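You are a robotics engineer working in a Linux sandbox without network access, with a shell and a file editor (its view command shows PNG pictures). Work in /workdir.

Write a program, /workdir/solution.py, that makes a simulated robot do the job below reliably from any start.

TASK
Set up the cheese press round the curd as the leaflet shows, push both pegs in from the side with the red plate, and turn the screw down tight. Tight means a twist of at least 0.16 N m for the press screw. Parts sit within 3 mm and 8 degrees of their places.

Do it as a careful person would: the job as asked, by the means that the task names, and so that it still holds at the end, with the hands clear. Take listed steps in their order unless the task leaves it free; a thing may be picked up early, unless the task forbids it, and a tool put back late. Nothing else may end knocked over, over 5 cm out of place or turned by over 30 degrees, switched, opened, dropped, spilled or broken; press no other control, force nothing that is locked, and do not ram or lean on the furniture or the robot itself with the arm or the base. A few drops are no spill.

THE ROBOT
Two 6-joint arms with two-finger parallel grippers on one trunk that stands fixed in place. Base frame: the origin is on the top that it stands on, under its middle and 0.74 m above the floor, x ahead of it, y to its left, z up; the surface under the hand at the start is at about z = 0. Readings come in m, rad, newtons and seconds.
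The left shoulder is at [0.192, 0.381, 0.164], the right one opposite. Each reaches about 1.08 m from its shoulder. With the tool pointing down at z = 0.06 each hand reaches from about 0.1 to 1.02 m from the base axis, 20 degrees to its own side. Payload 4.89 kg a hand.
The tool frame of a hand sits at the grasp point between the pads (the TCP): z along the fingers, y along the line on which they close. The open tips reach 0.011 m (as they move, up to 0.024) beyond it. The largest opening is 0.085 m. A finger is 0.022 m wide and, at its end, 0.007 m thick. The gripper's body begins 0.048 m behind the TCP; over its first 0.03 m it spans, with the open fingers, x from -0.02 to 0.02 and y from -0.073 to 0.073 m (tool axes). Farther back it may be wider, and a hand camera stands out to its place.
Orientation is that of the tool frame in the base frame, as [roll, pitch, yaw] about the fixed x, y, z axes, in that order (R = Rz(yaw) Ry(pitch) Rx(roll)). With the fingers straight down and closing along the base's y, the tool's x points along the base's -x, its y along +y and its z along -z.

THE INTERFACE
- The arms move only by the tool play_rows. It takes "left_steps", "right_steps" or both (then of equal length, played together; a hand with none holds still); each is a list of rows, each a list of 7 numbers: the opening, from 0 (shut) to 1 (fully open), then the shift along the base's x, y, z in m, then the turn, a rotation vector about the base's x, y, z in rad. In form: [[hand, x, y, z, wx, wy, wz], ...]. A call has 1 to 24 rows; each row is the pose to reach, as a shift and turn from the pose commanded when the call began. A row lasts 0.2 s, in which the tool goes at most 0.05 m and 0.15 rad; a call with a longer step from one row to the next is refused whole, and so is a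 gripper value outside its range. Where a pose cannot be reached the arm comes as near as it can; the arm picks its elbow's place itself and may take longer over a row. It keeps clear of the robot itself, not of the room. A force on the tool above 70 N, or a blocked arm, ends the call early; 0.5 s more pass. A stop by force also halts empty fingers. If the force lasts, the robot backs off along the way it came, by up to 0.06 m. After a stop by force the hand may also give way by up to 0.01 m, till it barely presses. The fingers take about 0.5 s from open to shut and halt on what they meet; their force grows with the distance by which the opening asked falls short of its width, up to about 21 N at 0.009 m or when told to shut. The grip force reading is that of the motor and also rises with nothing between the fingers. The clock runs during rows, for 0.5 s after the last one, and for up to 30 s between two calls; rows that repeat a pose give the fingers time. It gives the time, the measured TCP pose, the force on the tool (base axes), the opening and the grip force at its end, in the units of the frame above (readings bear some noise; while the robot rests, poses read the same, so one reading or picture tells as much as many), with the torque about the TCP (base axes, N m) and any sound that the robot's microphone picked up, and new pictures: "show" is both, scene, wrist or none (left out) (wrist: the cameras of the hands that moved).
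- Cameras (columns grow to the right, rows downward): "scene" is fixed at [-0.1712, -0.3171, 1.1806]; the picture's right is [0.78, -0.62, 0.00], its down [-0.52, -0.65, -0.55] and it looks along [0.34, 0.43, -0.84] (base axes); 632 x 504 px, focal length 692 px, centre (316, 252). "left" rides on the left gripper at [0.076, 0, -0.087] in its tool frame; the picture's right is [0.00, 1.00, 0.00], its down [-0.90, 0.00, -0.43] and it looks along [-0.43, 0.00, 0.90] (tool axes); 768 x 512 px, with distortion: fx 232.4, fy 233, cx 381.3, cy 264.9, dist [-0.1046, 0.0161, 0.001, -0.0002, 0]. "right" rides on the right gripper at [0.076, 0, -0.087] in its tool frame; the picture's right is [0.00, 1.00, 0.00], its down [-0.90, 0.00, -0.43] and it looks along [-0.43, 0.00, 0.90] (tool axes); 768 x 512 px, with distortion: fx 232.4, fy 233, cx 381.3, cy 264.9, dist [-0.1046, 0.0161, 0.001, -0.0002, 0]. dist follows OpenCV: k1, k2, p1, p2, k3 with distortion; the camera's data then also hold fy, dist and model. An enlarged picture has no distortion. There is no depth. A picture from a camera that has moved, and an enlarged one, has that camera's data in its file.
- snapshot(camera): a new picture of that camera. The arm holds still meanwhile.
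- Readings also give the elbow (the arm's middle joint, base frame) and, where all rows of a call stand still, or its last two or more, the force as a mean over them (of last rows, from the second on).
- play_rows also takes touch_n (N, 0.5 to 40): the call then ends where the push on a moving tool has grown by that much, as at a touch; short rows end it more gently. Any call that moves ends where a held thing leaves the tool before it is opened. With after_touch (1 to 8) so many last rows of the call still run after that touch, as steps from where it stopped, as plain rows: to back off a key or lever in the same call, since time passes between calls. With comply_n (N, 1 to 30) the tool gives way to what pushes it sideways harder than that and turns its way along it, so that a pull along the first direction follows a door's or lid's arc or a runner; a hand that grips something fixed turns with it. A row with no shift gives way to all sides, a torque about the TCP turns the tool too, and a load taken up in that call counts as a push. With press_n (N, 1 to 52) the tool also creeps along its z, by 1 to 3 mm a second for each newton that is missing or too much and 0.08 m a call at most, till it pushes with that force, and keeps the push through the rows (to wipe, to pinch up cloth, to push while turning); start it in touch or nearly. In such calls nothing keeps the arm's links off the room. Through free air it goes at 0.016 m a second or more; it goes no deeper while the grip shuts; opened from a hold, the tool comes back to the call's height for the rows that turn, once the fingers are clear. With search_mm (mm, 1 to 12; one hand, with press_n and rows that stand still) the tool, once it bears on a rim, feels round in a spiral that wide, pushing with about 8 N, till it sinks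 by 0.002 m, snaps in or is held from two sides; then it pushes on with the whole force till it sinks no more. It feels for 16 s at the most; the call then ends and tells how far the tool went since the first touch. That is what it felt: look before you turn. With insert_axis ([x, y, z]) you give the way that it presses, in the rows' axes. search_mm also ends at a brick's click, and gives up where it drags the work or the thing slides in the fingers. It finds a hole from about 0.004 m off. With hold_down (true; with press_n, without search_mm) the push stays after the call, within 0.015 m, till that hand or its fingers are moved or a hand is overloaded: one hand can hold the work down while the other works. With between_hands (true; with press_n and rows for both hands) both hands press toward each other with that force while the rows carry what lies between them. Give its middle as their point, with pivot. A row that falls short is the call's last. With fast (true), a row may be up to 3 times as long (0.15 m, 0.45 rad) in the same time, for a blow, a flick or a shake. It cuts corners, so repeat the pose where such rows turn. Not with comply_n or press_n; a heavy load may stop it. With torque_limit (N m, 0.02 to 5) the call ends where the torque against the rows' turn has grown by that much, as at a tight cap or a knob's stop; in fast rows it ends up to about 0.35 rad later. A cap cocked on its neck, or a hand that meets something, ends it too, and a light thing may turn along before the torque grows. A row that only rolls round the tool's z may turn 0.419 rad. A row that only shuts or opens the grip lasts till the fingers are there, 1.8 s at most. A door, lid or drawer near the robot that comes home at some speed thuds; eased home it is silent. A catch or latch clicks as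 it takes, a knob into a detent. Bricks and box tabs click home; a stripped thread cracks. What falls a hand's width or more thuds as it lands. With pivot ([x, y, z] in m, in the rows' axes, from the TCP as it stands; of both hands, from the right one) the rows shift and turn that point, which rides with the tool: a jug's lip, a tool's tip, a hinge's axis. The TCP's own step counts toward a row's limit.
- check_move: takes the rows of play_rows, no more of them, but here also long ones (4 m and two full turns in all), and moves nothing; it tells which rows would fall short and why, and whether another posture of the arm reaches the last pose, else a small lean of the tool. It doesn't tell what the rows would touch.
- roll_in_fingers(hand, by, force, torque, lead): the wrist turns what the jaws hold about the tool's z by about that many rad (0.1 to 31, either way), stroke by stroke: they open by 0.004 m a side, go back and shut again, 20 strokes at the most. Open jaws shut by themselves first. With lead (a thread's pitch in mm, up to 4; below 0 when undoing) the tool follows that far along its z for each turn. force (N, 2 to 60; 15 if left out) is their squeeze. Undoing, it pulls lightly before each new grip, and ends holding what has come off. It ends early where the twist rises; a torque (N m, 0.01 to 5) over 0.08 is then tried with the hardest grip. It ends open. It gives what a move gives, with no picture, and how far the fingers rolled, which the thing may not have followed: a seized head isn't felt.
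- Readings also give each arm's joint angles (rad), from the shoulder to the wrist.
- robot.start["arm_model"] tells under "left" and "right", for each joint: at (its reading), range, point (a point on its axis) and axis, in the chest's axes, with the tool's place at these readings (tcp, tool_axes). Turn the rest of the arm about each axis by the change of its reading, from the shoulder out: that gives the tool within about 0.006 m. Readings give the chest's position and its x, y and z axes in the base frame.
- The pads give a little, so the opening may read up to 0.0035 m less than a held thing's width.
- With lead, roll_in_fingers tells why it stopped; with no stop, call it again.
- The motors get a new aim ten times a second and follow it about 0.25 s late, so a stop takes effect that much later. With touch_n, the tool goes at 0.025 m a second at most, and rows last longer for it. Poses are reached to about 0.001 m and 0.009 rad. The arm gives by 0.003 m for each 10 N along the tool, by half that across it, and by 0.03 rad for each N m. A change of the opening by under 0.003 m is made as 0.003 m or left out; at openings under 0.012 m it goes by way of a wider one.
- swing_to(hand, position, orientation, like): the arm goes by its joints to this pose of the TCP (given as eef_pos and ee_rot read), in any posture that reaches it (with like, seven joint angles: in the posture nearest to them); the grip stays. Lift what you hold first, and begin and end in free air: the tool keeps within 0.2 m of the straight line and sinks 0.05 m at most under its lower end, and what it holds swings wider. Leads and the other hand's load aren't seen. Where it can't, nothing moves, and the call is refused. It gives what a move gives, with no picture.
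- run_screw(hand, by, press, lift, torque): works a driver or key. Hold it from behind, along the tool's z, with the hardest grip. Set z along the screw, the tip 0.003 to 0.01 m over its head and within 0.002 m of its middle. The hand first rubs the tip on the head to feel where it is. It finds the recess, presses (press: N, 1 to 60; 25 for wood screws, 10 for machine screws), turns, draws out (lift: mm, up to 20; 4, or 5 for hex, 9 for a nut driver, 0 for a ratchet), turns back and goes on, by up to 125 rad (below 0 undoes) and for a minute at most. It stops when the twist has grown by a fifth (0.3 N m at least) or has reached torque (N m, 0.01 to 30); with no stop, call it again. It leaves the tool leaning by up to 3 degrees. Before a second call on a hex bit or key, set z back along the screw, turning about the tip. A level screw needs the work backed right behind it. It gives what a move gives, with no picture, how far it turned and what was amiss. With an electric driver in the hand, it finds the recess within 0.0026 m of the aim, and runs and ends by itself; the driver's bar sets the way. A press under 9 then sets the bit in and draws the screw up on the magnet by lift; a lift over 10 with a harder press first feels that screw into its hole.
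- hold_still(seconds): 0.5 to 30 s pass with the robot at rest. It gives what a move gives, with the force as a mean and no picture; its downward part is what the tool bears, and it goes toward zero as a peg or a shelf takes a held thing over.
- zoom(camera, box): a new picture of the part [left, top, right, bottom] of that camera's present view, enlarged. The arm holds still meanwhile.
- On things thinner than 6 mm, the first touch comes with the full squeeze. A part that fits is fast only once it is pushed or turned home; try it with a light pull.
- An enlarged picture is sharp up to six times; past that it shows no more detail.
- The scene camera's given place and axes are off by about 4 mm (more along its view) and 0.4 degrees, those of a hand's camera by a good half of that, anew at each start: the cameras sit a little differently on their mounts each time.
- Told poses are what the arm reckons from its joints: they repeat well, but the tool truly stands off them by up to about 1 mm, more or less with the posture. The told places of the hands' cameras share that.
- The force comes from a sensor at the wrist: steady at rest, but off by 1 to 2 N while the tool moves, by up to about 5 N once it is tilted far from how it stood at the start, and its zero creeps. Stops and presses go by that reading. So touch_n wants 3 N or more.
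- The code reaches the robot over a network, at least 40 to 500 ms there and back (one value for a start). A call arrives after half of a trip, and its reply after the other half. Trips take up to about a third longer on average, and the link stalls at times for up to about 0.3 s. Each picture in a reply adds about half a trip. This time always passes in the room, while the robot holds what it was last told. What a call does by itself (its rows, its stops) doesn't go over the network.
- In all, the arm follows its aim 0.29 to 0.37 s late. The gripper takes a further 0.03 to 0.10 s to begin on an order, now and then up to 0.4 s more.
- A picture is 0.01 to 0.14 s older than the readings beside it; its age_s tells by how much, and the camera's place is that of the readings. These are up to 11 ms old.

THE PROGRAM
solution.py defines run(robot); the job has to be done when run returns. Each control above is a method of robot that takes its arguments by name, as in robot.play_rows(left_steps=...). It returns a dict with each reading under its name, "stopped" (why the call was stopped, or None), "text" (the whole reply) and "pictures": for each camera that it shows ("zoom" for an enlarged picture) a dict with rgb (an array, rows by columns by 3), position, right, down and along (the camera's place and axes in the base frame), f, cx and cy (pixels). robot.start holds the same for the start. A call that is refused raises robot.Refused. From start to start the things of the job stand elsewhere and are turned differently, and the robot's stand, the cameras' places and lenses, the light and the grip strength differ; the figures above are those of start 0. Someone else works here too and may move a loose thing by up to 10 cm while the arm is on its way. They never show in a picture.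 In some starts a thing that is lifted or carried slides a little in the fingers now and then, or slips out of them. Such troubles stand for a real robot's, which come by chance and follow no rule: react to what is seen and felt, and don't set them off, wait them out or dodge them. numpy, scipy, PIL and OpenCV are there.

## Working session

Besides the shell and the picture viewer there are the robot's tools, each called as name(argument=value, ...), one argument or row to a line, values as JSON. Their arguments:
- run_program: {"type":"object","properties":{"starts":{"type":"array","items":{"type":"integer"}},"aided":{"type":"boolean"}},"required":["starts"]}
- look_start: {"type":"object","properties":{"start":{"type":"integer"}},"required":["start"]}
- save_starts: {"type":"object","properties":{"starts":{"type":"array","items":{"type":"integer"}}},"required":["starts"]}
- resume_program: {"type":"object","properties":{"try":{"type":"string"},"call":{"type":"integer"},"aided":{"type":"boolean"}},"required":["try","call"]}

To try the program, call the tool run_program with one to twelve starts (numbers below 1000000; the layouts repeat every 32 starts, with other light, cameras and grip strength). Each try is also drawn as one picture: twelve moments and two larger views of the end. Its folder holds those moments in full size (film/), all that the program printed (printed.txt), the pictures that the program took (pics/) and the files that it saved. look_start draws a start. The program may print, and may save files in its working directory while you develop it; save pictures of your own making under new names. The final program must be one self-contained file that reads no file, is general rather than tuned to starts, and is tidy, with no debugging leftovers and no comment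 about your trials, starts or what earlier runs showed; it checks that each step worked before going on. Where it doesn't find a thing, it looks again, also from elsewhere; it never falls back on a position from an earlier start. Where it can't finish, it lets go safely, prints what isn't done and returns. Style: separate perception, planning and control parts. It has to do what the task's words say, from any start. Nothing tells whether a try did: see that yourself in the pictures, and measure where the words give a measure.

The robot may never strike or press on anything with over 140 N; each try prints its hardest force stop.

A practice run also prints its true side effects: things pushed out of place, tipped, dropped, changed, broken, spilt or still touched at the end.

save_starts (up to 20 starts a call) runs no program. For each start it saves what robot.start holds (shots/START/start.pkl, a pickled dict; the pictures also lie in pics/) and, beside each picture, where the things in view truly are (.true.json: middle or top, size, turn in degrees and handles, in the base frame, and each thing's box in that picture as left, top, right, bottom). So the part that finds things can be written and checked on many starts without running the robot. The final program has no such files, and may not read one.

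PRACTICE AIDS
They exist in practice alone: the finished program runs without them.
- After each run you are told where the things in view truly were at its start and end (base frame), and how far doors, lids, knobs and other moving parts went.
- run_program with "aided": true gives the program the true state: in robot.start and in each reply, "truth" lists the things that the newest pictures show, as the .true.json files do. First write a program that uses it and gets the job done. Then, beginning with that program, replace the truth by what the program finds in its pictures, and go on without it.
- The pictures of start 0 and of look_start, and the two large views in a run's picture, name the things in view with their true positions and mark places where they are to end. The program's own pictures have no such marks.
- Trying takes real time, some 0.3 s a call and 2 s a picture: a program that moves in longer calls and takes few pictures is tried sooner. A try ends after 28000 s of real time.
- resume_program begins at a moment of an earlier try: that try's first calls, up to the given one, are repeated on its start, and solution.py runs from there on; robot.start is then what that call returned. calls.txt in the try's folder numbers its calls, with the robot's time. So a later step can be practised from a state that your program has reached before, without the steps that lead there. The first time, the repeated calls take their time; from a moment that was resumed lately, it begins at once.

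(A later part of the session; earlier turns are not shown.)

run_program(
  starts=[2,4,6,9,10,15,17,18],
  aided=true,
)

```text
start 2: the program ran to its end; ended at 1176 s after 574 calls; force stops 0; side effects: none; picture: runs/035_start2/film.png
truly, at the start (base frame, m): cheese press base middle [0.349, 0.012, 0.021], turned 91.0 degrees; press post middle [0.181, -0.185, 0.096], turned 175.0 degrees; locking peg middle [0.316, -0.348, 0.006], turned -2.0 degrees; press post middle [0.592, -0.237, 0.096], turned 13.0 degrees; locking peg middle [0.252, -0.197, 0.006], turned 58.0 degrees; whey dish middle [0.144, 0.274, 0.012], turned 128.0 degrees; drainer middle [0.318, 0.472, 0.009], turned -74.0 degrees; round curd middle [0.273, 0.362, 0.018], turned 87.0 degrees; mould hoop middle [0.432, 0.228, 0.026], turned 36.0 degrees; follower middle [0.355, -0.174, 0.017], turned -59.0 degrees; pressure block middle [0.247, -0.261, 0.013], turned 96.0 degrees; cross beam middle [0.181, 0.024, 0.015], turned -100.0 degrees; press screw middle [0.406, -0.338, 0.016], turned -146.0 degrees; leaflet middle [0.61, 0.028, 0.133], turned -89.0 degrees; gingerbread man middle [0.46, -0.445, 0.045], turned -90.0 degrees; post holder middle [0.445, -0.24, 0.017], turned -90.0 degrees
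truly, at the end (base frame, m): cheese press base middle [0.349, 0.012, 0.021], turned 91.0 degrees; press post middle [0.351, -0.076, 0.107], turned -89.0 degrees; locking peg middle [0.355, -0.076, 0.182], turned 93.0 degrees; press post middle [0.347, 0.1, 0.107], turned 91.0 degrees; locking peg middle [0.351, 0.101, 0.182], turned 92.0 degrees; whey dish middle [0.349, 0.012, 0.048], turned 129.0 degrees; drainer middle [0.349, 0.012, 0.049], turned -166.0 degrees; round curd middle [0.349, 0.014, 0.063], turned 25.0 degrees; mould hoop middle [0.349, 0.012, 0.071], turned 22.0 degrees; follower middle [0.349, 0.012, 0.097], turned -43.0 degrees; pressure block middle [0.35, 0.012, 0.115], turned 142.0 degrees; cross beam middle [0.349, 0.012, 0.169], turned -89.0 degrees; press screw middle [0.349, 0.012, 0.173], turned -115.0 degrees; door gable middle [0.475, -0.575, 0.059], turned -90.0 degrees; side wall middle [0.375, -0.575, 0.038], turned -90.0 degrees; garden board middle [0.38, -0.815, 0.011], turned -90.0 degrees
trouble: the peg slipped out of the right hand
the press is set up, pegged and tight

start 4: the program ran to its end; ended at 1100 s after 529 calls; force stops 0; side effects: none; picture: runs/035_start4/film.png
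truly, at the start (base frame, m): cheese press base middle [0.352, 0.019, 0.021], turned -98.0 degrees; press post middle [0.104, -0.24, 0.014], turned -154.0 degrees; press post middle [0.592, -0.245, 0.096], turned 164.0 degrees; locking peg middle [0.562, -0.31, 0.006], turned -15.0 degrees; whey dish middle [0.093, 0.2, 0.012], turned 116.0 degrees; drainer middle [0.255, 0.383, 0.009], turned 35.0 degrees; round curd middle [0.245, 0.264, 0.018], turned 140.0 degrees; mould hoop middle [0.113, -0.032, 0.026], turned 129.0 degrees; follower middle [0.291, -0.169, 0.017], turned 112.0 degrees; pressure block middle [0.267, -0.253, 0.013], turned 43.0 degrees; cross beam middle [0.23, 0.015, 0.015], turned -90.0 degrees; press screw middle [0.355, -0.372, 0.016], turned -162.0 degrees; leaflet middle [0.599, 0.082, 0.133], turned -84.0 degrees; post holder middle [0.445, -0.24, 0.017], turned -90.0 degrees; gingerbread man middle [0.46, -0.445, 0.045], turned -90.0 degrees; yellow lollipop middle [0.355, -0.457, 0.037], turned -90.0 degrees
truly, at the end (base frame, m): cheese press base middle [0.352, 0.018, 0.021], turned -99.0 degrees; press post middle [0.366, 0.105, 0.107], turned 81.0 degrees; locking peg middle [0.335, -0.069, 0.182], turned -99.0 degrees; press post middle [0.339, -0.07, 0.107], turned -99.0 degrees; locking peg middle [0.361, 0.105, 0.182], turned -97.0 degrees; whey dish middle [0.353, 0.017, 0.048], turned 138.0 degrees; drainer middle [0.354, 0.017, 0.049], turned -18.0 degrees; mould hoop middle [0.354, 0.017, 0.071], turned 150.0 degrees; follower middle [0.354, 0.018, 0.097], turned 133.0 degrees; pressure block middle [0.354, 0.017, 0.115], turned 80.0 degrees; cross beam middle [0.352, 0.018, 0.169], turned -99.0 degrees; press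 screw middle [0.352, 0.018, 0.173], turned -154.0 degrees; door gable middle [0.475, -0.575, 0.059], turned -90.0 degrees; side wall middle [0.375, -0.575, 0.038], turned -90.0 degrees; garden board middle [0.38, -0.815, 0.011], turned -90.0 degrees; leaflet middle [0.618, -0.815, 0.133], turned -90.0 degrees
the press is set up, pegged and tight

start 6: the program crashed; ended at 1508 s after 753 calls; force stops 0; side effects: none; picture: runs/035_start6/film.png
truly, at the start (base frame, m): cheese press base middle [0.339, 0.014, 0.021], turned -91.0 degrees; press post middle [0.297, -0.171, 0.096], turned -4.0 degrees; locking peg middle [0.349, -0.207, 0.007], turned 16.0 degrees; press post middle [0.14, -0.2, 0.096], turned -24.0 degrees; locking peg middle [0.353, -0.376, 0.006], turned 121.0 degrees; whey dish middle [0.145, 0.224, 0.012], turned 101.0 degrees; drainer middle [0.249, 0.362, 0.009], turned 104.0 degrees; round curd middle [0.385, 0.435, 0.018], turned -180.0 degrees; mould hoop middle [0.381, 0.228, 0.026], turned 29.0 degrees; follower middle [0.173, -0.353, 0.017], turned 94.0 degrees; pressure block middle [0.456, -0.108, 0.013], turned -80.0 degrees; cross beam middle [0.143, 0.009, 0.015], turned -66.0 degrees; press screw middle [0.466, 0.089, 0.016], turned 72.0 degrees; leaflet middle [0.624, 0.052, 0.133], turned -89.0 degrees; post holder middle [0.445, -0.24, 0.017], turned -90.0 degrees; gingerbread man middle [0.46, -0.445, 0.045], turned -90.0 degrees
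truly, at the end (base frame, m): cheese press base middle [0.339, 0.014, 0.021], turned -91.0 degrees; press post middle [0.338, -0.074, 0.107], turned -91.0 degrees; locking peg middle [0.337, 0.102, 0.182], turned -91.0 degrees; press post middle [0.34, 0.102, 0.107], turned 89.0 degrees; locking peg middle [0.334, -0.074, 0.182], turned -91.0 degrees; whey dish middle [0.339, 0.014, 0.048], turned 112.0 degrees; drainer middle [0.339, 0.015, 0.049], turned 43.0 degrees; round curd middle [0.339, 0.014, 0.063], turned 116.0 degrees; mould hoop middle [0.34, 0.015, 0.071], turned -2.0 degrees; follower middle [0.341, 0.016, 0.097], turned 139.0 degrees; pressure block middle [0.34, 0.016, 0.115], turned -81.0 degrees; cross beam middle [0.339, 0.014, 0.169], turned -91.0 degrees; press screw middle [0.161, 0.12, 0.016], turned 1.0 degrees; door gable middle [0.475, -0.575, 0.059], turned -90.0 degrees; side wall middle [0.375, -0.575, 0.038], turned -90.0 degrees; garden board middle [0.38, -0.815, 0.011], turned -90.0 degrees
 not seem to sit right
trouble: the right arm found no free route
trouble: the right arm found no free route
trouble: the right arm found no free route
trouble: the right arm found no free route
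trouble: the right arm found no free route
trouble: the right arm found no free route
trouble: the right arm found no free route
trouble: the beam slipped out of the left hand
trouble: the beam would not go into its place
trouble: the beam would not go into its place
trouble: the left arm was stopped: stopped in row 18 (left hand): the arm was blocked (upper arm on something outside); the commanded pose is now the measured one
trouble: the beam would not go into its place
trouble: the beam would not go into its place
trouble: the peg slipped out of the right hand
trouble: the base is not where it was seen
Traceback (most recent call last):
  File "solution.py", line 2964, in run
    _run(r); log('END')
    ~~~~^^^
  File "solution.py", line 2861, in run
    job.carry_out()
    ~~~~~~~~~~~~~^^
  File "solution.py", line 2769, in carry_out
    self.recover()
    ~~~~~~~~~~~~^^
  File "solution.py", line 2909, in g
    r = f(*a, **k)
  File "solution.py", line 2802, in recover
    look_again(self.rig, self.doubtful.pop())
    ~~~~~~~~~~^^^^^^^^^^^^^^^^^^^^^^^^^^^^^^^
  File "solution.py", line 2909, in g
    r = f(*a, **k)
  File "solution.py", line 2909, in g
    r = f(*a, **k)
  File "solution.py", line 2368, in look_again
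    scene.review(views, np.maximum(spot - [0.3, 0.3, 1], scene.LOW), np.minimum(spot + [0.3, 0.3, 1], scene.HIGH))
    ~~~~~~~~~~~~^^^^^^^^^^^^^^^^^^^^^^^^^^^^^^^^^^^^^^^^^^^^^^^^^^^^^^^^^^^^^^^^^^^^^^^^^^^^^^^^^^^^^^^^^^^^^^^^^^
  File "solution.py", line 1376, in review
    if not colours_agree(part, 0.25) and track(part.kind, part.T, showing(part), self.scenery([part]), MM).support < 0.45:
           ~~~~~~~~~~~~~^^^^^^^^^^^^
  File "solution.py", line 1366, in colours_agree
    return colour_match(thing.kind, thing.T, showing(thing), self.scenery([thing])) > least
           ~~~~~~~~~~~~^^^^^^^^^^^^^^^^^^^^^^^^^^^^^^^^^^^^^^^^^^^^^^^^^^^^^^^^^^^^
  File "solution.py", line 884, in colour_match
    votes = np.concatenate([colour_votes(kind, T, view, scenery)[1] for view in views])
ValueError: need at least one array to concatenate

start 9: the program ran to its end; ended at 1212 s after 547 calls; force stops 0; side effects: none; picture: runs/035_start9/film.png
truly, at the start (base frame, m): cheese press base middle [0.367, 0.013, 0.021], turned 98.0 degrees; press post middle [0.367, -0.33, 0.096], turned 55.0 degrees; locking peg middle [0.272, -0.138, 0.006], turned -7.0 degrees; press post middle [0.158, -0.138, 0.025], turned -44.0 degrees; locking peg middle [0.373, -0.261, 0.006], turned -48.0 degrees; whey dish middle [0.062, 0.141, 0.012], turned 176.0 degrees; drainer middle [0.261, 0.443, 0.009], turned 68.0 degrees; round curd middle [0.291, 0.31, 0.018], turned 54.0 degrees; mould hoop middle [0.419, 0.228, 0.026], turned -81.0 degrees; follower middle [0.279, -0.191, 0.017], turned 159.0 degrees; pressure block middle [0.167, -0.213, 0.013], turned -20.0 degrees; cross beam middle [0.22, 0.029, 0.015], turned -94.0 degrees; press screw middle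 [0.391, -0.171, 0.016], turned -12.0 degrees; leaflet middle [0.624, 0.076, 0.133], turned -89.0 degrees; gingerbread man middle [0.46, -0.445, 0.045], turned -90.0 degrees; post holder middle [0.451, -0.233, 0.017], turned -83.0 degrees
truly, at the end (base frame, m): cheese press base middle [0.367, 0.012, 0.021], turned 98.0 degrees; press post middle [0.378, -0.075, 0.107], turned 97.0 degrees; locking peg middle [0.383, -0.074, 0.182], turned -81.0 degrees; press post middle [0.355, 0.1, 0.107], turned 97.0 degrees; locking peg middle [0.359, 0.1, 0.182], turned 97.0 degrees; whey dish middle [0.367, 0.013, 0.048], turned -146.0 degrees; drainer middle [0.367, 0.013, 0.049], turned -14.0 degrees; round curd middle [0.368, 0.012, 0.063], turned 16.0 degrees; mould hoop middle [0.368, 0.013, 0.071], turned -103.0 degrees; follower middle [0.368, 0.013, 0.097], turned -178.0 degrees; pressure block middle [0.368, 0.013, 0.115], turned -28.0 degrees; cross beam middle [0.367, 0.012, 0.169], turned -83.0 degrees; press screw middle [0.367, 0.012, 0.173], turned -157.0 degrees; door gable middle [0.475, -0.575, 0.059], turned -90.0 degrees; side wall middle [0.375, -0.575, 0.038], turned -90.0 degrees; leaflet middle [0.618, -0.815, 0.133], turned -90.0 degrees
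the press is set up, pegged and tight

start 10: the program ran to its end; ended at 1309 s after 518 calls; force stops 0; side effects: none; picture: runs/035_start10/film.png
truly, at the start (base frame, m): cheese press base middle [0.382, 0.021, 0.021], turned -59.0 degrees; press post middle [0.193, -0.201, 0.096], turned 113.0 degrees; locking peg middle [0.346, -0.341, 0.006], turned -30.0 degrees; press post middle [0.382, -0.243, 0.096], turned -109.0 degrees; locking peg middle [0.201, -0.293, 0.006], turned -88.0 degrees; whey dish middle [0.172, 0.231, 0.012], turned -171.0 degrees; drainer middle [0.203, 0.355, 0.009], turned -82.0 degrees; round curd middle [0.526, 0.32, 0.018], turned -18.0 degrees; mould hoop middle [0.313, 0.257, 0.026], turned 91.0 degrees; follower middle [0.207, -0.134, 0.017], turned -100.0 degrees; pressure block middle [0.556, -0.225, 0.013], turned 116.0 degrees; cross beam middle [0.099, -0.028, 0.015], turned 78.0 degrees; press screw middle [0.347, -0.173, 0.016], turned 89.0 degrees; post holder middle [0.445, -0.24, 0.017], turned -90.0 degrees; gingerbread man middle [0.46, -0.445, 0.045], turned -90.0 degrees; leaflet middle [0.619, 0.055, 0.133], turned -90.0 degrees
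truly, at the end (base frame, m): cheese press base middle [0.382, 0.021, 0.021], turned -59.0 degrees; press post middle [0.427, -0.055, 0.107], turned 121.0 degrees; locking peg middle [0.424, -0.057, 0.182], turned -59.0 degrees; press post middle [0.337, 0.096, 0.107], turned -59.0 degrees; locking peg middle [0.333, 0.094, 0.182], turned -59.0 degrees; whey dish middle [0.382, 0.021, 0.048], turned 160.0 degrees; drainer middle [0.382, 0.02, 0.049], turned -111.0 degrees; round curd middle [0.382, 0.019, 0.063], turned -63.0 degrees; mould hoop middle [0.381, 0.021, 0.071], turned 62.0 degrees; follower middle [0.381, 0.021, 0.097], turned -70.0 degrees; pressure block middle [0.38, 0.02, 0.115], turned 146.0 degrees; cross beam middle [0.383, 0.021, 0.169], turned 121.0 degrees; press screw middle [0.383, 0.021, 0.173], turned 126.0 degrees; door gable middle [0.475, -0.575, 0.059], turned -90.0 degrees; side wall middle [0.375, -0.575, 0.038], turned -90.0 degrees; garden board middle [0.38, -0.815, 0.011], turned -90.0 degrees
the press is set up, pegged and tight

start 15: the program ran to its end; ended at 1259 s after 535 calls; force stops 0; side effects: none; picture: runs/035_start15/film.png
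truly, at the start (base frame, m): cheese press base middle [0.337, -0.077, 0.021], turned -92.0 degrees; press post middle [0.472, -0.043, 0.096], turned -122.0 degrees; locking peg middle [0.15, -0.553, 0.006], turned -151.0 degrees; press post middle [0.339, -0.367, 0.096], turned 177.0 degrees; locking peg middle [0.311, -0.26, 0.006], turned -50.0 degrees; whey dish middle [0.329, 0.136, 0.012], turned -91.0 degrees; drainer middle [0.328, 0.28, 0.009], turned -49.0 degrees; round curd middle [0.481, 0.275, 0.021], turned 120.0 degrees; mould hoop middle [0.472, 0.081, 0.026], turned -6.0 degrees; follower middle [0.14, -0.223, 0.017], turned -5.0 degrees; pressure block middle [0.12, -0.111, 0.013], turned 106.0 degrees; cross beam middle [0.23, -0.085, 0.015], turned -90.0 degrees; press screw middle [0.219, -0.316, 0.016], turned -5.0 degrees; yellow lollipop middle [0.355, -0.557, 0.037], turned -90.0 degrees; leaflet middle [0.619, -0.045, 0.133], turned -90.0 degrees; red lollipop middle [0.27, -0.533, 0.037], turned -90.0 degrees
truly, at the end (base frame, m): cheese press base middle [0.337, -0.077, 0.021], turned -92.0 degrees; press post middle [0.34, 0.011, 0.107], turned -92.0 degrees; locking peg middle [0.335, 0.011, 0.182], turned -92.0 degrees; press post middle [0.334, -0.165, 0.107], turned -92.0 degrees; locking peg middle [0.33, -0.165, 0.182], turned -92.0 degrees; whey dish middle [0.338, -0.077, 0.048], turned -107.0 degrees; drainer middle [0.337, -0.078, 0.049], turned -96.0 degrees; round curd middle [0.336, -0.077, 0.063], turned 70.0 degrees; mould hoop middle [0.337, -0.078, 0.071], turned -23.0 degrees; follower middle [0.337, -0.078, 0.097], turned -7.0 degrees; pressure block middle [0.337, -0.078, 0.115], turned 89.0 degrees; cross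 beam middle [0.337, -0.077, 0.169], turned -92.0 degrees; press screw middle [0.337, -0.077, 0.173], turned -95.0 degrees; door gable middle [0.475, -0.675, 0.059], turned -90.0 degrees; side wall middle [0.375, -0.675, 0.038], turned -90.0 degrees; yellow lollipop middle [0.355, -0.557, 0.037], turned -90.0 degrees
truly, parts that move: hall door turns from 0 (shut) to 100 (open) degrees: 69 at the start, 69 to 69 on the way, 69 at the end
trouble: the curd does not seem to sit right
trouble: the right hand's grip was unsteady
trouble: the right arm found no free route
the press is set up, pegged and tight

start 17: the program ran to its end; ended at 1217 s after 570 calls; force stops 0; side effects: none; picture: runs/035_start17/film.png
truly, at the start (base frame, m): cheese press base middle [0.361, -0.078, 0.021], turned -89.0 degrees; press post middle [0.62, -0.437, 0.096], turned 47.0 degrees; locking peg middle [0.284, -0.318, 0.006], turned -94.0 degrees; press post middle [0.47, -0.187, 0.096], turned 28.0 degrees; locking peg middle [0.266, -0.362, 0.006], turned -68.0 degrees; whey dish middle [0.245, 0.133, 0.012], turned -95.0 degrees; drainer middle [0.276, 0.279, 0.009], turned 109.0 degrees; round curd middle [0.553, 0.234, 0.018], turned 142.0 degrees; mould hoop middle [0.452, 0.331, 0.026], turned -90.0 degrees; follower middle [0.137, -0.284, 0.017], turned -57.0 degrees; pressure block middle [0.615, -0.3, 0.013], turned 80.0 degrees; cross beam middle [0.223, -0.091, 0.015], turned -100.0 degrees; press screw middle [0.407, -0.279, 0.044], turned -40.0 degrees; post holder middle [0.445, -0.34, 0.017], turned -90.0 degrees; leaflet middle [0.619, -0.045, 0.133], turned -90.0 degrees; gingerbread man middle [0.46, -0.545, 0.045], turned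 -90.0 degrees
truly, at the end (base frame, m): cheese press base middle [0.361, -0.078, 0.021], turned -89.0 degrees; press post middle [0.359, 0.01, 0.107], turned 92.0 degrees; locking peg middle [0.359, -0.166, 0.182], turned -89.0 degrees; press post middle [0.363, -0.166, 0.107], turned 92.0 degrees; locking peg middle [0.355, 0.01, 0.182], turned -89.0 degrees; whey dish middle [0.362, -0.078, 0.048], turned -94.0 degrees; drainer middle [0.362, -0.079, 0.049], turned 66.0 degrees; round curd middle [0.361, -0.078, 0.063], turned 98.0 degrees; mould hoop middle [0.362, -0.078, 0.071], turned -150.0 degrees; follower middle [0.362, -0.078, 0.097], turned -56.0 degrees; pressure block middle [0.363, -0.078, 0.115], turned 111.0 degrees; cross beam middle [0.361, -0.078, 0.169], turned -89.0 degrees; press screw middle [0.361, -0.078, 0.173], turned -22.0 degrees; door gable middle [0.475, -0.675, 0.059], turned -90.0 degrees; side wall middle [0.375, -0.675, 0.038], turned -90.0 degrees; yellow lollipop middle [0.355, -0.557, 0.037], turned -90.0 degrees
truly, parts that move: hall door turns from 0 (shut) to 100 (open) degrees: 69 at the start, 69 to 69 on the way, 69 at the end
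trouble: the left hand's grip was unsteady
trouble: the curd does not seem to sit right
trouble: no way was found to take the screw
the press is set up, pegged and tight

start 18: the program ran to its end; ended at 1409 s after 549 calls; force stops 0; side effects: none; picture: runs/035_start18/film.png
truly, at the start (base frame, m): cheese press base middle [0.343, 0.121, 0.021], turned -93.0 degrees; press post middle [0.451, 0.229, 0.096], turned 53.0 degrees; locking peg middle [0.145, -0.235, 0.006], turned 32.0 degrees; press post middle [0.341, -0.043, 0.096], turned -154.0 degrees; locking peg middle [0.152, -0.335, 0.006], turned -88.0 degrees; whey dish middle [0.25, 0.318, 0.012], turned -93.0 degrees; drainer middle [0.277, 0.473, 0.009], turned -88.0 degrees; round curd middle [0.344, 0.603, 0.018], turned -58.0 degrees; mould hoop middle [0.37, 0.309, 0.026], turned -84.0 degrees; follower middle [0.132, 0.127, 0.017], turned 59.0 degrees; pressure block middle [0.312, -0.108, 0.013], turned -93.0 degrees; cross beam middle [0.224, 0.092, 0.015], turned -87.0 degrees; press screw middle [0.458, 0.025, 0.016], turned -179.0 degrees; leaflet middle [0.623, 0.168, 0.133], turned -89.0 degrees; post holder middle [0.445, -0.14, 0.017], turned -90.0 degrees; curd saucer middle [0.41, 0.435, 0.004], turned -90.0 degrees
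truly, at the end (base frame, m): cheese press base middle [0.343, 0.121, 0.021], turned -93.0 degrees; press post middle [0.347, 0.209, 0.107], turned 88.0 degrees; locking peg middle [0.336, 0.033, 0.182], turned -92.0 degrees; press post middle [0.339, 0.033, 0.107], turned -92.0 degrees; whey dish middle [0.343, 0.121, 0.048], turned -112.0 degrees; drainer middle [0.344, 0.122, 0.049], turned -166.0 degrees; round curd middle [0.345, 0.121, 0.063], turned -135.0 degrees; mould hoop middle [0.344, 0.122, 0.071], turned -117.0 degrees; follower middle [0.343, 0.121, 0.097], turned 86.0 degrees; pressure block middle [0.343, 0.121, 0.115], turned -78.0 degrees; cross beam middle [0.343, 0.12, 0.169], turned -92.0 degrees; press screw middle [0.458, 0.025, 0.016], turned -179.0 degrees; garden board middle [0.38, -0.715, 0.011], turned -90.0 degrees; leaflet middle [0.618, -0.715, 0.133], turned -90.0 degrees; sugar stick middle [0.224, -0.715, 0.015], turned 0.0 degrees; door gable middle [0.475, -0.475, 0.059], turned -90.0 degrees
trouble: the left arm could not go all the way
trouble: the left arm could not go all the way
trouble: the peg slipped out of the left hand
trouble: no way was found to take the peg
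trouble: no way was found to take the peg
trouble: no way was found to take the peg
trouble: no way was found to take the peg
trouble: no way was found to take the peg
trouble: no way was found to take the peg
trouble: no way was found to take the peg
trouble: no way was found to take the peg
trouble: no way was found to take the peg
trouble: no way was found to take the peg
trouble: no way was found to take the peg
trouble: no way was found to take the peg
trouble: no way was found to take the peg
trouble: no way was found to take the peg
trouble: no way was found to take the peg
trouble: no way was found to take the peg
trouble: no way was found to take the peg
trouble: no way was found to take the peg
giving up: no way was found to take the peg
not done: the peg is not fitted; the screw is not fitted; the screw is not tight
```

```bash
cd /workdir; ls runs | tail -12; sort -k3 -n /tmp/mem.txt | tail -2; pkill -f "sleep 20" ; ps aux | grep -c "while sleep"; wc -l src/*.py; cat dev/sum.sh
```

```text
032_start5
032_start8
033_start5
034_start5
035_start10
035_start15
035_start17
035_start18
035_start2
035_start4
035_start6
035_start9
929
941
1
    12 src/00_head.py
    82 src/10_geometry.py
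   302 src/20_solids.py
   103 src/22_robot_shapes.py
   133 src/24_parts.py
   243 src/30_camera.py
   276 src/34_finder.py
   224 src/40_scene.py
    86 src/50_kinematics.py
   143 src/52_routes.py
    85 src/54_grasps.py
   108 src/55_places.py
   208 src/56_transfers.py
   239 src/60_arm.py
   159 src/70_looking.py
   303 src/80_skills.py
   127 src/90_main.py
  2833 total
#!/bin/bash
# summary of a batch: dev/sum.sh 029
for d in /workdir/runs/$1_start*; do
  echo "## $(basename $d): $(tail -1 $d/log.txt | cut -c1-40) :: $(tail -1 $d/printed.txt | cut -c1-90)"
  grep -a "TROUBLE\|STOP\|SHORT\|SOUND\|search_table\|set_aside\|side None\|Traceback" $d/log.txt | grep -av "torque\|twist" | cut -c1-${2:-130}
done
```

```bash
cd /workdir; cat src/90_main.py src/80_skills.py
```

```text
# ======================================================================================
# The job
# ======================================================================================


class Job:
    """Works through the leaflet, always doing what the state of the press calls for next."""

    # The setbacks put up with for each part; a pose that the robot would not take counts for a third.
    PATIENCE = 10

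    def __init__(self, rig):
        self.rig, self.scene = rig, rig.scene
        self.transfer, self.failed, self.doubtful = None, [], []
        self.setbacks, self.slips, self.pushes = Counter(), Counter(), Counter()
        self.explored = self.tight = False

    def remaining(self):
        """What is still to be done, in words."""
        todo = [f"the {part.kind} is not fitted" for part in self.scene.parts[1:] if not part.fitted]
        todo += ["a peg is not pushed home" for _ in self.loose_pegs(2.2 * MM)]
        return todo + ["the screw is not tight"] * (not self.tight)

    def loose_pegs(self, gap):
        return [peg for peg in self.scene.of_kind("peg")
                if peg.fitted and all(supports_of(self.scene, "peg", peg.side)) and peg_gap(self.scene, peg) > gap]

    def carry_out(self):
        while self.remaining() or self.doubtful:
            try:
                self.recover()
                self.step()
            except Trouble as trouble:
                self.note(trouble)

    def count_setback(self, reason, weight=1.0):
        kind = next_kind(self.scene)
        self.setbacks[kind] += weight
        if self.setbacks[kind] > self.PATIENCE * max(KIT.count(kind), 1):
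            raise Unfinished(reason)

    def note(self, trouble):
        print(f"trouble: {trouble}")
        self.count_setback(str(trouble), 1 / 3 if isinstance(trouble, OutOfReach) else 1)
        if self.transfer:
            slips = self.slips[self.transfer.thing] = self.slips[self.transfer.thing] + isinstance(trouble, Slipped)
            self.failed += [self.transfer] * (slips > 2 or not isinstance(trouble, Slipped))
        self.doubtful += [trouble.where] * (trouble.where is not None and self.explored)

    def recover(self):
        """After a trouble: frees the hands, then looks again where there is doubt."""
        transfer, self.transfer = self.transfer, None
        for arm in self.rig.arms:
            if transfer or self.doubtful:
                arm.withdraw()
            if arm.load and transfer and not self.doubtful and sum(t is transfer for t in self.failed) < 2 and transfer.place.side is not None:
                self.transfer = transfer
                measure_load(arm, [look_at_load(arm)])
                deliver(arm, place_of(self.scene, transfer.thing.kind, transfer.place.side))
                self.transfer = None
            elif arm.load:
                self.doubtful.append(set_aside(arm))
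        while self.doubtful:
            look_again(self.rig, self.doubtful.pop())

    def step(self):
        scene, kind = self.scene, next_kind(self.scene)
        pegs = [peg for peg in self.loose_pegs(2.2 * MM if self.tight else 1.2 * MM) if self.pushes[peg] < 5]
        if any(seat(scene, part) for part in scene.loose() if part.kind == kind):
            return
        if not self.explored:
            explore(self.rig)
            self.explored = True
        elif pegs:
            self.pushes[pegs[0]] += 1
            self.tight = False
            push_home(self.rig, pegs[0])
        elif kind:
            self.fetch(kind)
        elif not self.tight:
            tighten(self.rig)
            self.tight = True
            self.doubtful.append(scene.fitted("beam").middle)
        elif self.remaining():
            raise Unfinished("a peg would not go in further")

    def fetch(self, kind):
        """Makes one transfer towards fitting a part of this kind."""
        if not any(part.kind == kind for part in self.scene.loose()):
            search_table(self.rig, [])
        parts = [part for part in self.scene.loose() if part.kind == kind]
        if not parts:
            raise Unfinished(f"the {kind} was not found")
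        self.transfer = transfer = plan_step(self.rig, kind, self.failed)
        if not transfer:
            raise Trouble(f"no way was found to take the {kind}", parts[0].middle)
        if transfer.place.side is None:
            self.count_setback(f"moving things about did not help with the {kind}")
        transfer.arm.other.park(transfer.parking)
        take(transfer.arm, transfer.thing, transfer.grasp, transfer.tool)
        deliver(transfer.arm, transfer.place)
        if kind == "peg" and transfer.thing.fitted:
            check_peg(transfer.arm, transfer.thing)
        if kind == "screw" and transfer.thing.fitted:
            self.doubtful.append(self.scene.fitted("beam").middle)
        self.transfer = None

    def leave(self):
        """Puts down whatever is still held and takes both hands clear."""
        for arm in self.rig.arms:
            with suppress(Trouble):
                arm.withdraw()
                if arm.load:
                    set_aside(arm)
        for arm in self.rig.arms:
            with suppress(Trouble):
                arm.park()


def run(robot):
    job = Job(Rig(robot))
    try:
        job.carry_out()
    except (Trouble, Unfinished) as reason:
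        print(f"giving up: {reason}")
    job.leave()
    print("not done: " + "; ".join(job.remaining()) if job.remaining() else "the press is set up, pegged and tight")
# ======================================================================================
# Control: handling the parts
# ======================================================================================

CURD_GAP, KNOB_GAP = 0.051, 0.066

# Twists of the press screw in N m: where it begins to bear, and what it is tightened to.
SNUG, TIGHT = 0.08, 0.26


def carrying_speed(arm):
    return 0.4 if arm.load.thing.kind == "curd" else 0.7


def observe(arm, thing):
    """Looks at a loose thing from where the hand is, and for it if it isn't where it was."""
    scene, views = arm.rig.scene, [arm.look(thing.corners, 0.012)]
    if scene.refit(thing, views, least=SURE) < SURE and not scene.relocate(thing, views + [arm.look()]):
        where, thing.T = thing.middle, None
        raise Trouble(f"the {thing.kind} is not where it was seen", where)


def close_in(arm, thing, tool):
    """Brings the open fingers round a thing, looking at it on the way; tells whether it lay as planned."""
    hold = inverse(grasp_frame(thing)) @ tool
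    arm.move_to(tool @ shift(0, 0, -STANDOFF))
    observe(arm, thing)
    if not close_to(grasp_frame(thing) @ hold, tool, 4 * MM, 0.07):
        return False
    arm.go(grasp_frame(thing) @ hold @ shift(0, 0, -0.035), 0.4)
    observe(arm, thing)
    if not close_to(grasp_frame(thing) @ hold, tool, 5 * MM, 0.09):
        arm.withdraw()
        return False
    tool = grasp_frame(thing) @ hold
    arm.go(tool @ shift(0, 0, -0.028), 0.3)
    touched = arm.go(tool, 0.08, touch_n=5)
    if distance(arm.tool, tool) > 2.5 * MM:
        raise (Trouble(f"the fingers met something beside the {thing.kind}", thing.middle) if touched
               else OutOfReach(f"the {arm.name} arm stopped short of the {thing.kind}"))
    return True


def approach(arm, thing, grasp, tool):
    """Closes in on a thing, from another side if it turns out to lie otherwise."""
    arm.grip(grasp.gap)
    for _ in range(3):
        with arm.heading_for(tool):
            if close_in(arm, thing, tool):
                return
        cost, tool = best_pick(arm, thing, grasp)
        if not np.isfinite(cost):
            break
    raise Trouble(f"the {thing.kind} has to be taken another way")


def take(arm, thing, grasp, tool):
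    """Picks a thing up and measures how it sits in the hand."""
    approach(arm, thing, grasp, tool)
    held, where = inverse(arm.tool) @ thing.T, thing.middle
    arm.grip(CURD_GAP if thing.kind == "curd" else 0.0)
    if thing.kind != "curd" and not -4 * MM < arm.gap - grasp.width < 3 * MM:
        arm.grip(grasp.gap)
        raise Trouble(f"the fingers did not shut on the {thing.kind} as they should", where)
    if thing.kind == "post" and abs(arm.gap - grasp.width) > 1.1 * MM:
        held = held @ tipped(90, Z)
    arm.load, arm.first_hold = Load(thing, held), held
    thing.T, thing.held = None, True
    start = arm.aim
    if arm.go(shift(0.014 * Z) @ start, 0.1, touch_n=12):
        arm.go(start, 0.1, touch_n=12)
        let_go(arm)
        raise Trouble(f"the {thing.kind} is caught on something", where)
    arm.go(shift(LIFT * Z) @ start, 0.4)
    measure_load(arm, [look_at_load(arm)])


def look_at_load(arm):
    return arm.look(apply(arm.tool @ arm.load.T, skin_of(arm.load.thing.kind)[0][::7]), 0.012)


def measure_load(arm, views):
    """Updates how the load sits in the hand, from views taken where the hand is now."""
    thing = arm.load.thing
    holds = [arm.first_hold] + [arm.load.T] * (not close_to(arm.load.T, arm.first_hold, 3 * MM, 0.05))
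    sighting = best_of(fit_held(thing.kind, arm.tool @ T, arm.tool, arm.gap, views, arm.rig.scene.scenery()) for T in holds)
    if max(sighting.score, sighting.support - 0.3) < 0.4:
        raise arm.lost() if thing.kind == "curd" else Trouble(f"the {thing.kind} has shifted in the hand")
    arm.load = Load(thing, inverse(arm.tool) @ sighting.T)


def sight_place(arm, place):
    """Measures the load and the press afresh; gives the place as it then turns out."""
    scene, thing = arm.rig.scene, arm.load.thing
    skin = skin_of(thing.kind)[0][::7]
    points = apply(arm.tool @ arm.load.T, skin)
    leading = points[points @ place.way > (points @ place.way).max() - 0.03]
    views = [arm.look(np.vstack([leading, leading + (place.T[:3, 3] - (arm.tool @ arm.load.T)[:3, 3]) / 2]), 0.012),
             arm.look(np.vstack([points, scene.base.corners]))]
    measure_load(arm, views)
    carried = arm.tool @ arm.load.T
    if place.side is not None:
        load = [(thing.body, carried)]
        if (scene.refit(scene.base, views, 0.003, load=load, least=0.85) < 0.85
                and not scene.relocate_press(views + [arm.look()], load)):
            raise Trouble("the base is not where it was seen", scene.base.middle)
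        for support in supports_of(scene, thing.kind, place.side):
            scene.refit(support, views, 0.0015, 0.5, load)
        place = place_of(scene, thing.kind, place.side)
    return turned_like(place, thing.kind, carried)


def tool_for(arm, place, back):
    """The tool's pose that holds the load `back` short of its place."""
    return shift(-back * place.way) @ place.T @ inverse(arm.load.T)


def hover(arm, place):
    """Carries the load to just before its place; gives that place as last seen."""
    for _ in range(4):
        cost, place = best_place(arm, arm.load, arm.gap, place)
        if not np.isfinite(cost):
            break
        with arm.heading_for(tool_for(arm, place, 0)):
            arm.move_to(tool_for(arm, place, place.entry + HOVER), carrying_speed(arm))
        place = sight_place(arm, place)
        if close_to(tool_for(arm, place, place.entry + HOVER), arm.aim, 8 * MM, 0.08):
            return place
    raise Trouble(f"the {arm.load.thing.kind} can't be brought to its place as it is held")


def push_in(arm, place, aside):
    """Moves the load into its place, harder if it sticks; gives how far short of home it ends."""
    kind = arm.load.thing.kind
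    arm.go(shift(aside) @ tool_for(arm, place, place.entry - 2 * MM), 0.2)
    if kind == "curd":
        arm.go(tool_for(arm, place, 0.7 * MM), 0.08)
    beyond = MM if kind == "peg" else 7 * MM
    for force in FITS[kind].pushes if place.side is not None else FITS[kind].pushes[:1]:
        arm.go(shift(aside) @ tool_for(arm, place, -beyond), 0.05, touch_n=force)
        if misfit(kind, arm.tool @ arm.load.T, place)[0] < 1.5 * MM:
            break
    return misfit(kind, arm.tool @ arm.load.T, place)[0]


def insert(arm, place, attempt):
    """From just before its place, moves the load home; where it won't go, backs out again. Tells whether it is home."""
    kind, clear = arm.load.thing.kind, arm.aim
    arm.go(tool_for(arm, place, place.entry), 0.3)
    place = sight_place(arm, place)
    if close_to(tool_for(arm, place, place.entry), arm.aim, 4 * MM, 0.05):
        aside = place.T[:3, :3] @ apply(turn(Z, 2.1 * attempt), 0.7 * MM * X) * (attempt > 1)
        if push_in(arm, place, aside) < (FITS[kind].slack * MM if place.side is not None else 0.01):
            return True
    arm.go(shift(((clear - arm.aim)[:3, 3] @ place.way) * place.way) @ arm.aim, 0.1)
    return False


def let_go(arm):
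    """Opens the fingers and draws the hand back."""
    thing, held = arm.load
    thing.T, thing.held, arm.load = arm.tool @ held, False, None
    arm.grip(released_gap(thing.kind, CURD_WIDTH if thing.kind == "curd" else arm.gap))
    arm.go(arm.aim @ shift(0, 0, -0.025), 0.15)
    arm.go(arm.aim @ shift(0, 0, 0.025 - STANDOFF), 0.4)


def deliver(arm, place):
    """Takes the load to its place, lets go, and checks by eye how it sits."""
    scene, thing = arm.rig.scene, arm.load.thing
    for attempt in range(5):
        place = hover(arm, place)
        with arm.heading_for(tool_for(arm, place, 0)):
            if insert(arm, place, attempt):
                break
    else:
        raise Trouble(f"the {thing.kind} would not go into its place")
    let_go(arm)
    if place.side is None:
        sunk = levelled(thing.kind, thing.T)
        thing.T = shift(-lowest_point(thing.kind, sunk) * Z) @ sunk
        observe(arm, thing)
    elif scene.refit(thing, [arm.look(thing.corners)], 0.003, 1.5) < DOUBTFUL or not seat(scene, thing):
        raise Trouble(f"the {thing.kind} does not seem to sit right", thing.middle)


def set_aside(arm):
    """Puts the load down on a free spot of the table, or else on what lies under it; gives where it then is."""
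    thing = arm.load.thing
    for spot in table_places(arm.rig.scene, thing, arm.tool[:3, 3]):
        cost, place = best_place(arm, arm.load, arm.gap, spot)
        if np.isfinite(cost) and arm.travel(tool_for(arm, place, place.entry + HOVER), carrying_speed(arm)):
            break
    height = lowest_point(thing.kind, arm.tool @ arm.load.T)
    with suppress(OutOfReach):
        arm.go(shift((0.7 * MM - height if thing.kind == "curd" else -0.02 - height) * Z) @ arm.aim, 0.08, touch_n=4)
    let_go(arm)
    return thing.middle


def peg_gap(scene, peg):
    return misfit("peg", peg.T, place_of(scene, "peg", peg.side))[0]


def push_home(rig, peg):
    """Pushes a peg's head up to the beam with the shut fingers."""
    scene = rig.scene
    way = place_of(scene, "peg", peg.side).way
    chosen = best_hand(rig, lambda arm: best_push(arm, peg, way))
    if not chosen:
        raise Trouble("no hand can get behind the peg")
    arm, tool, parking = chosen
    arm.other.park(parking)
    arm.grip(0.0)
    behind = shift(-(peg_gap(scene, peg) + 6 * MM) * way) @ tool
    with arm.heading_for(tool):
        arm.move_to(behind @ shift(0, 0, -0.05))
        arm.go(behind, 0.2)
        arm.go(shift(1.5 * MM * way) @ tool, 0.03, touch_n=4)
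    arm.go(behind, 0.2)
    arm.go(behind @ shift(0, 0, -STANDOFF), 0.4)
    peg.T = shift(peg_gap(scene, peg) * way) @ peg.T
    go_to_viewpoint(arm, apply(peg.T, PEG_SHAFT * Z), 0.19, 0.0, 0.0)
    check_peg(arm, peg)


def check_peg(arm, peg):
    scene = arm.rig.scene
    views = [arm.look(peg.corners, 0.025)]
    for thing in supports_of(scene, "peg", peg.side):
        scene.refit(thing, views, 0.002, 0.3)
    if scene.refit(peg, views, 0.003, 0.5) < DOUBTFUL:
        raise Trouble("a peg is not where it was put", peg.middle)


def screw_gap(scene):
    """How far the screw's tip stands over the pressure block."""
    block = scene.fitted("block")
    return scene.fitted("screw").T[2, 3] - apply(block.T, block.body.high[2] * Z)[2]


def check_screw(arm, screw):
    scene, beam = arm.rig.scene, arm.rig.scene.fitted("beam")
    views = [arm.look(screw.corners), arm.look(beam.corners)]
    if min(scene.refit(beam, views, 0.002, 0.5), scene.refit(screw, views, 0.002, 3)) < DOUBTFUL:
        raise Trouble("the screw is not where it was put", screw.middle)


def wind(arm, screw):
    """Grips the knob and turns it through a stroke; tells whether it came tight.

    The arm overruns a stop by torque, so near the end the knob is turned in small steps, with the twist read after each."""
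    def screwed(angle):
        return shift(-angle * SCREW_PITCH / (2 * np.pi) * Z) @ start @ turn(Z, angle)

    start, first_roll, zero = arm.aim, arm.joints[5], arm.reading("moment")[2]
    arm.grip(0.0)
    angle, twist, small_steps = 0.0, 0.0, 4
    for _ in range(120):
        if twist > TIGHT or angle > STROKE - 0.02 or not 0.042 < arm.gap < 0.054:
            break
        if small_steps > 0 or twist > SNUG:
            angles, small_steps = [angle + 0.03] * 3, small_steps - 1
            stopped = arm.play([screwed(a) for a in angles])
        else:
            angles = np.minimum(np.arange(angle, STROKE, 0.1)[:24] + 0.1, STROKE)
            stopped = arm.play([screwed(a) for a in angles], torque_limit=SNUG)
        angle, twist = angles[-1], arm.reading("moment")[2] - zero
        if stopped:
            angle, small_steps = abs(arm.joints[5] - first_roll), 12
    arm.grip(KNOB_GAP)
    screw.T = screwed(angle) @ inverse(start) @ screw.T
    if twist > TIGHT:
        return True
    if angle < STROKE - 0.02:
        raise Trouble("the fingers could not turn the screw's knob", screw.middle)
    arm.follow([[screwed(angle) @ turn(Z, -back) for back in np.linspace(0, angle, 4)]])
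    return False


def tighten(rig):
    """Turns the screw down till it resists with the twist TIGHT."""
    scene, screw = rig.scene, rig.scene.fitted("screw")
    chosen = best_hand(rig, lambda arm: best_knob_grip(arm, screw, KNOB_GAP))
    if not chosen:
        raise Trouble("no hand can get at the screw")
    arm, tool, parking = chosen
    arm.other.park(parking)
    arm.grip(KNOB_GAP)
    arm.move_to(shift(STANDOFF * Z) @ tool)
    check_screw(arm, screw)
    tool = knob_pose(screw, tool)
    arm.go(shift(0.03 * Z) @ tool, 0.3)
    if arm.go(tool, 0.08, touch_n=5):
        raise Trouble("the fingers met the screw's knob", screw.middle)
    strokes = int((max(screw_gap(scene), 0) + 4 * MM) / (SCREW_PITCH * STROKE / (2 * np.pi))) + 1
    tight = any(wind(arm, screw) for _ in range(strokes))
    arm.go(shift(STANDOFF * Z) @ arm.aim, 0.3)
    check_screw(arm, screw)
    if not tight:
        raise Trouble("the screw did not come tight", screw.middle)
    if screw_gap(scene) > 3 * MM:
        raise Trouble("the screw is stuck above the block", screw.middle)
```

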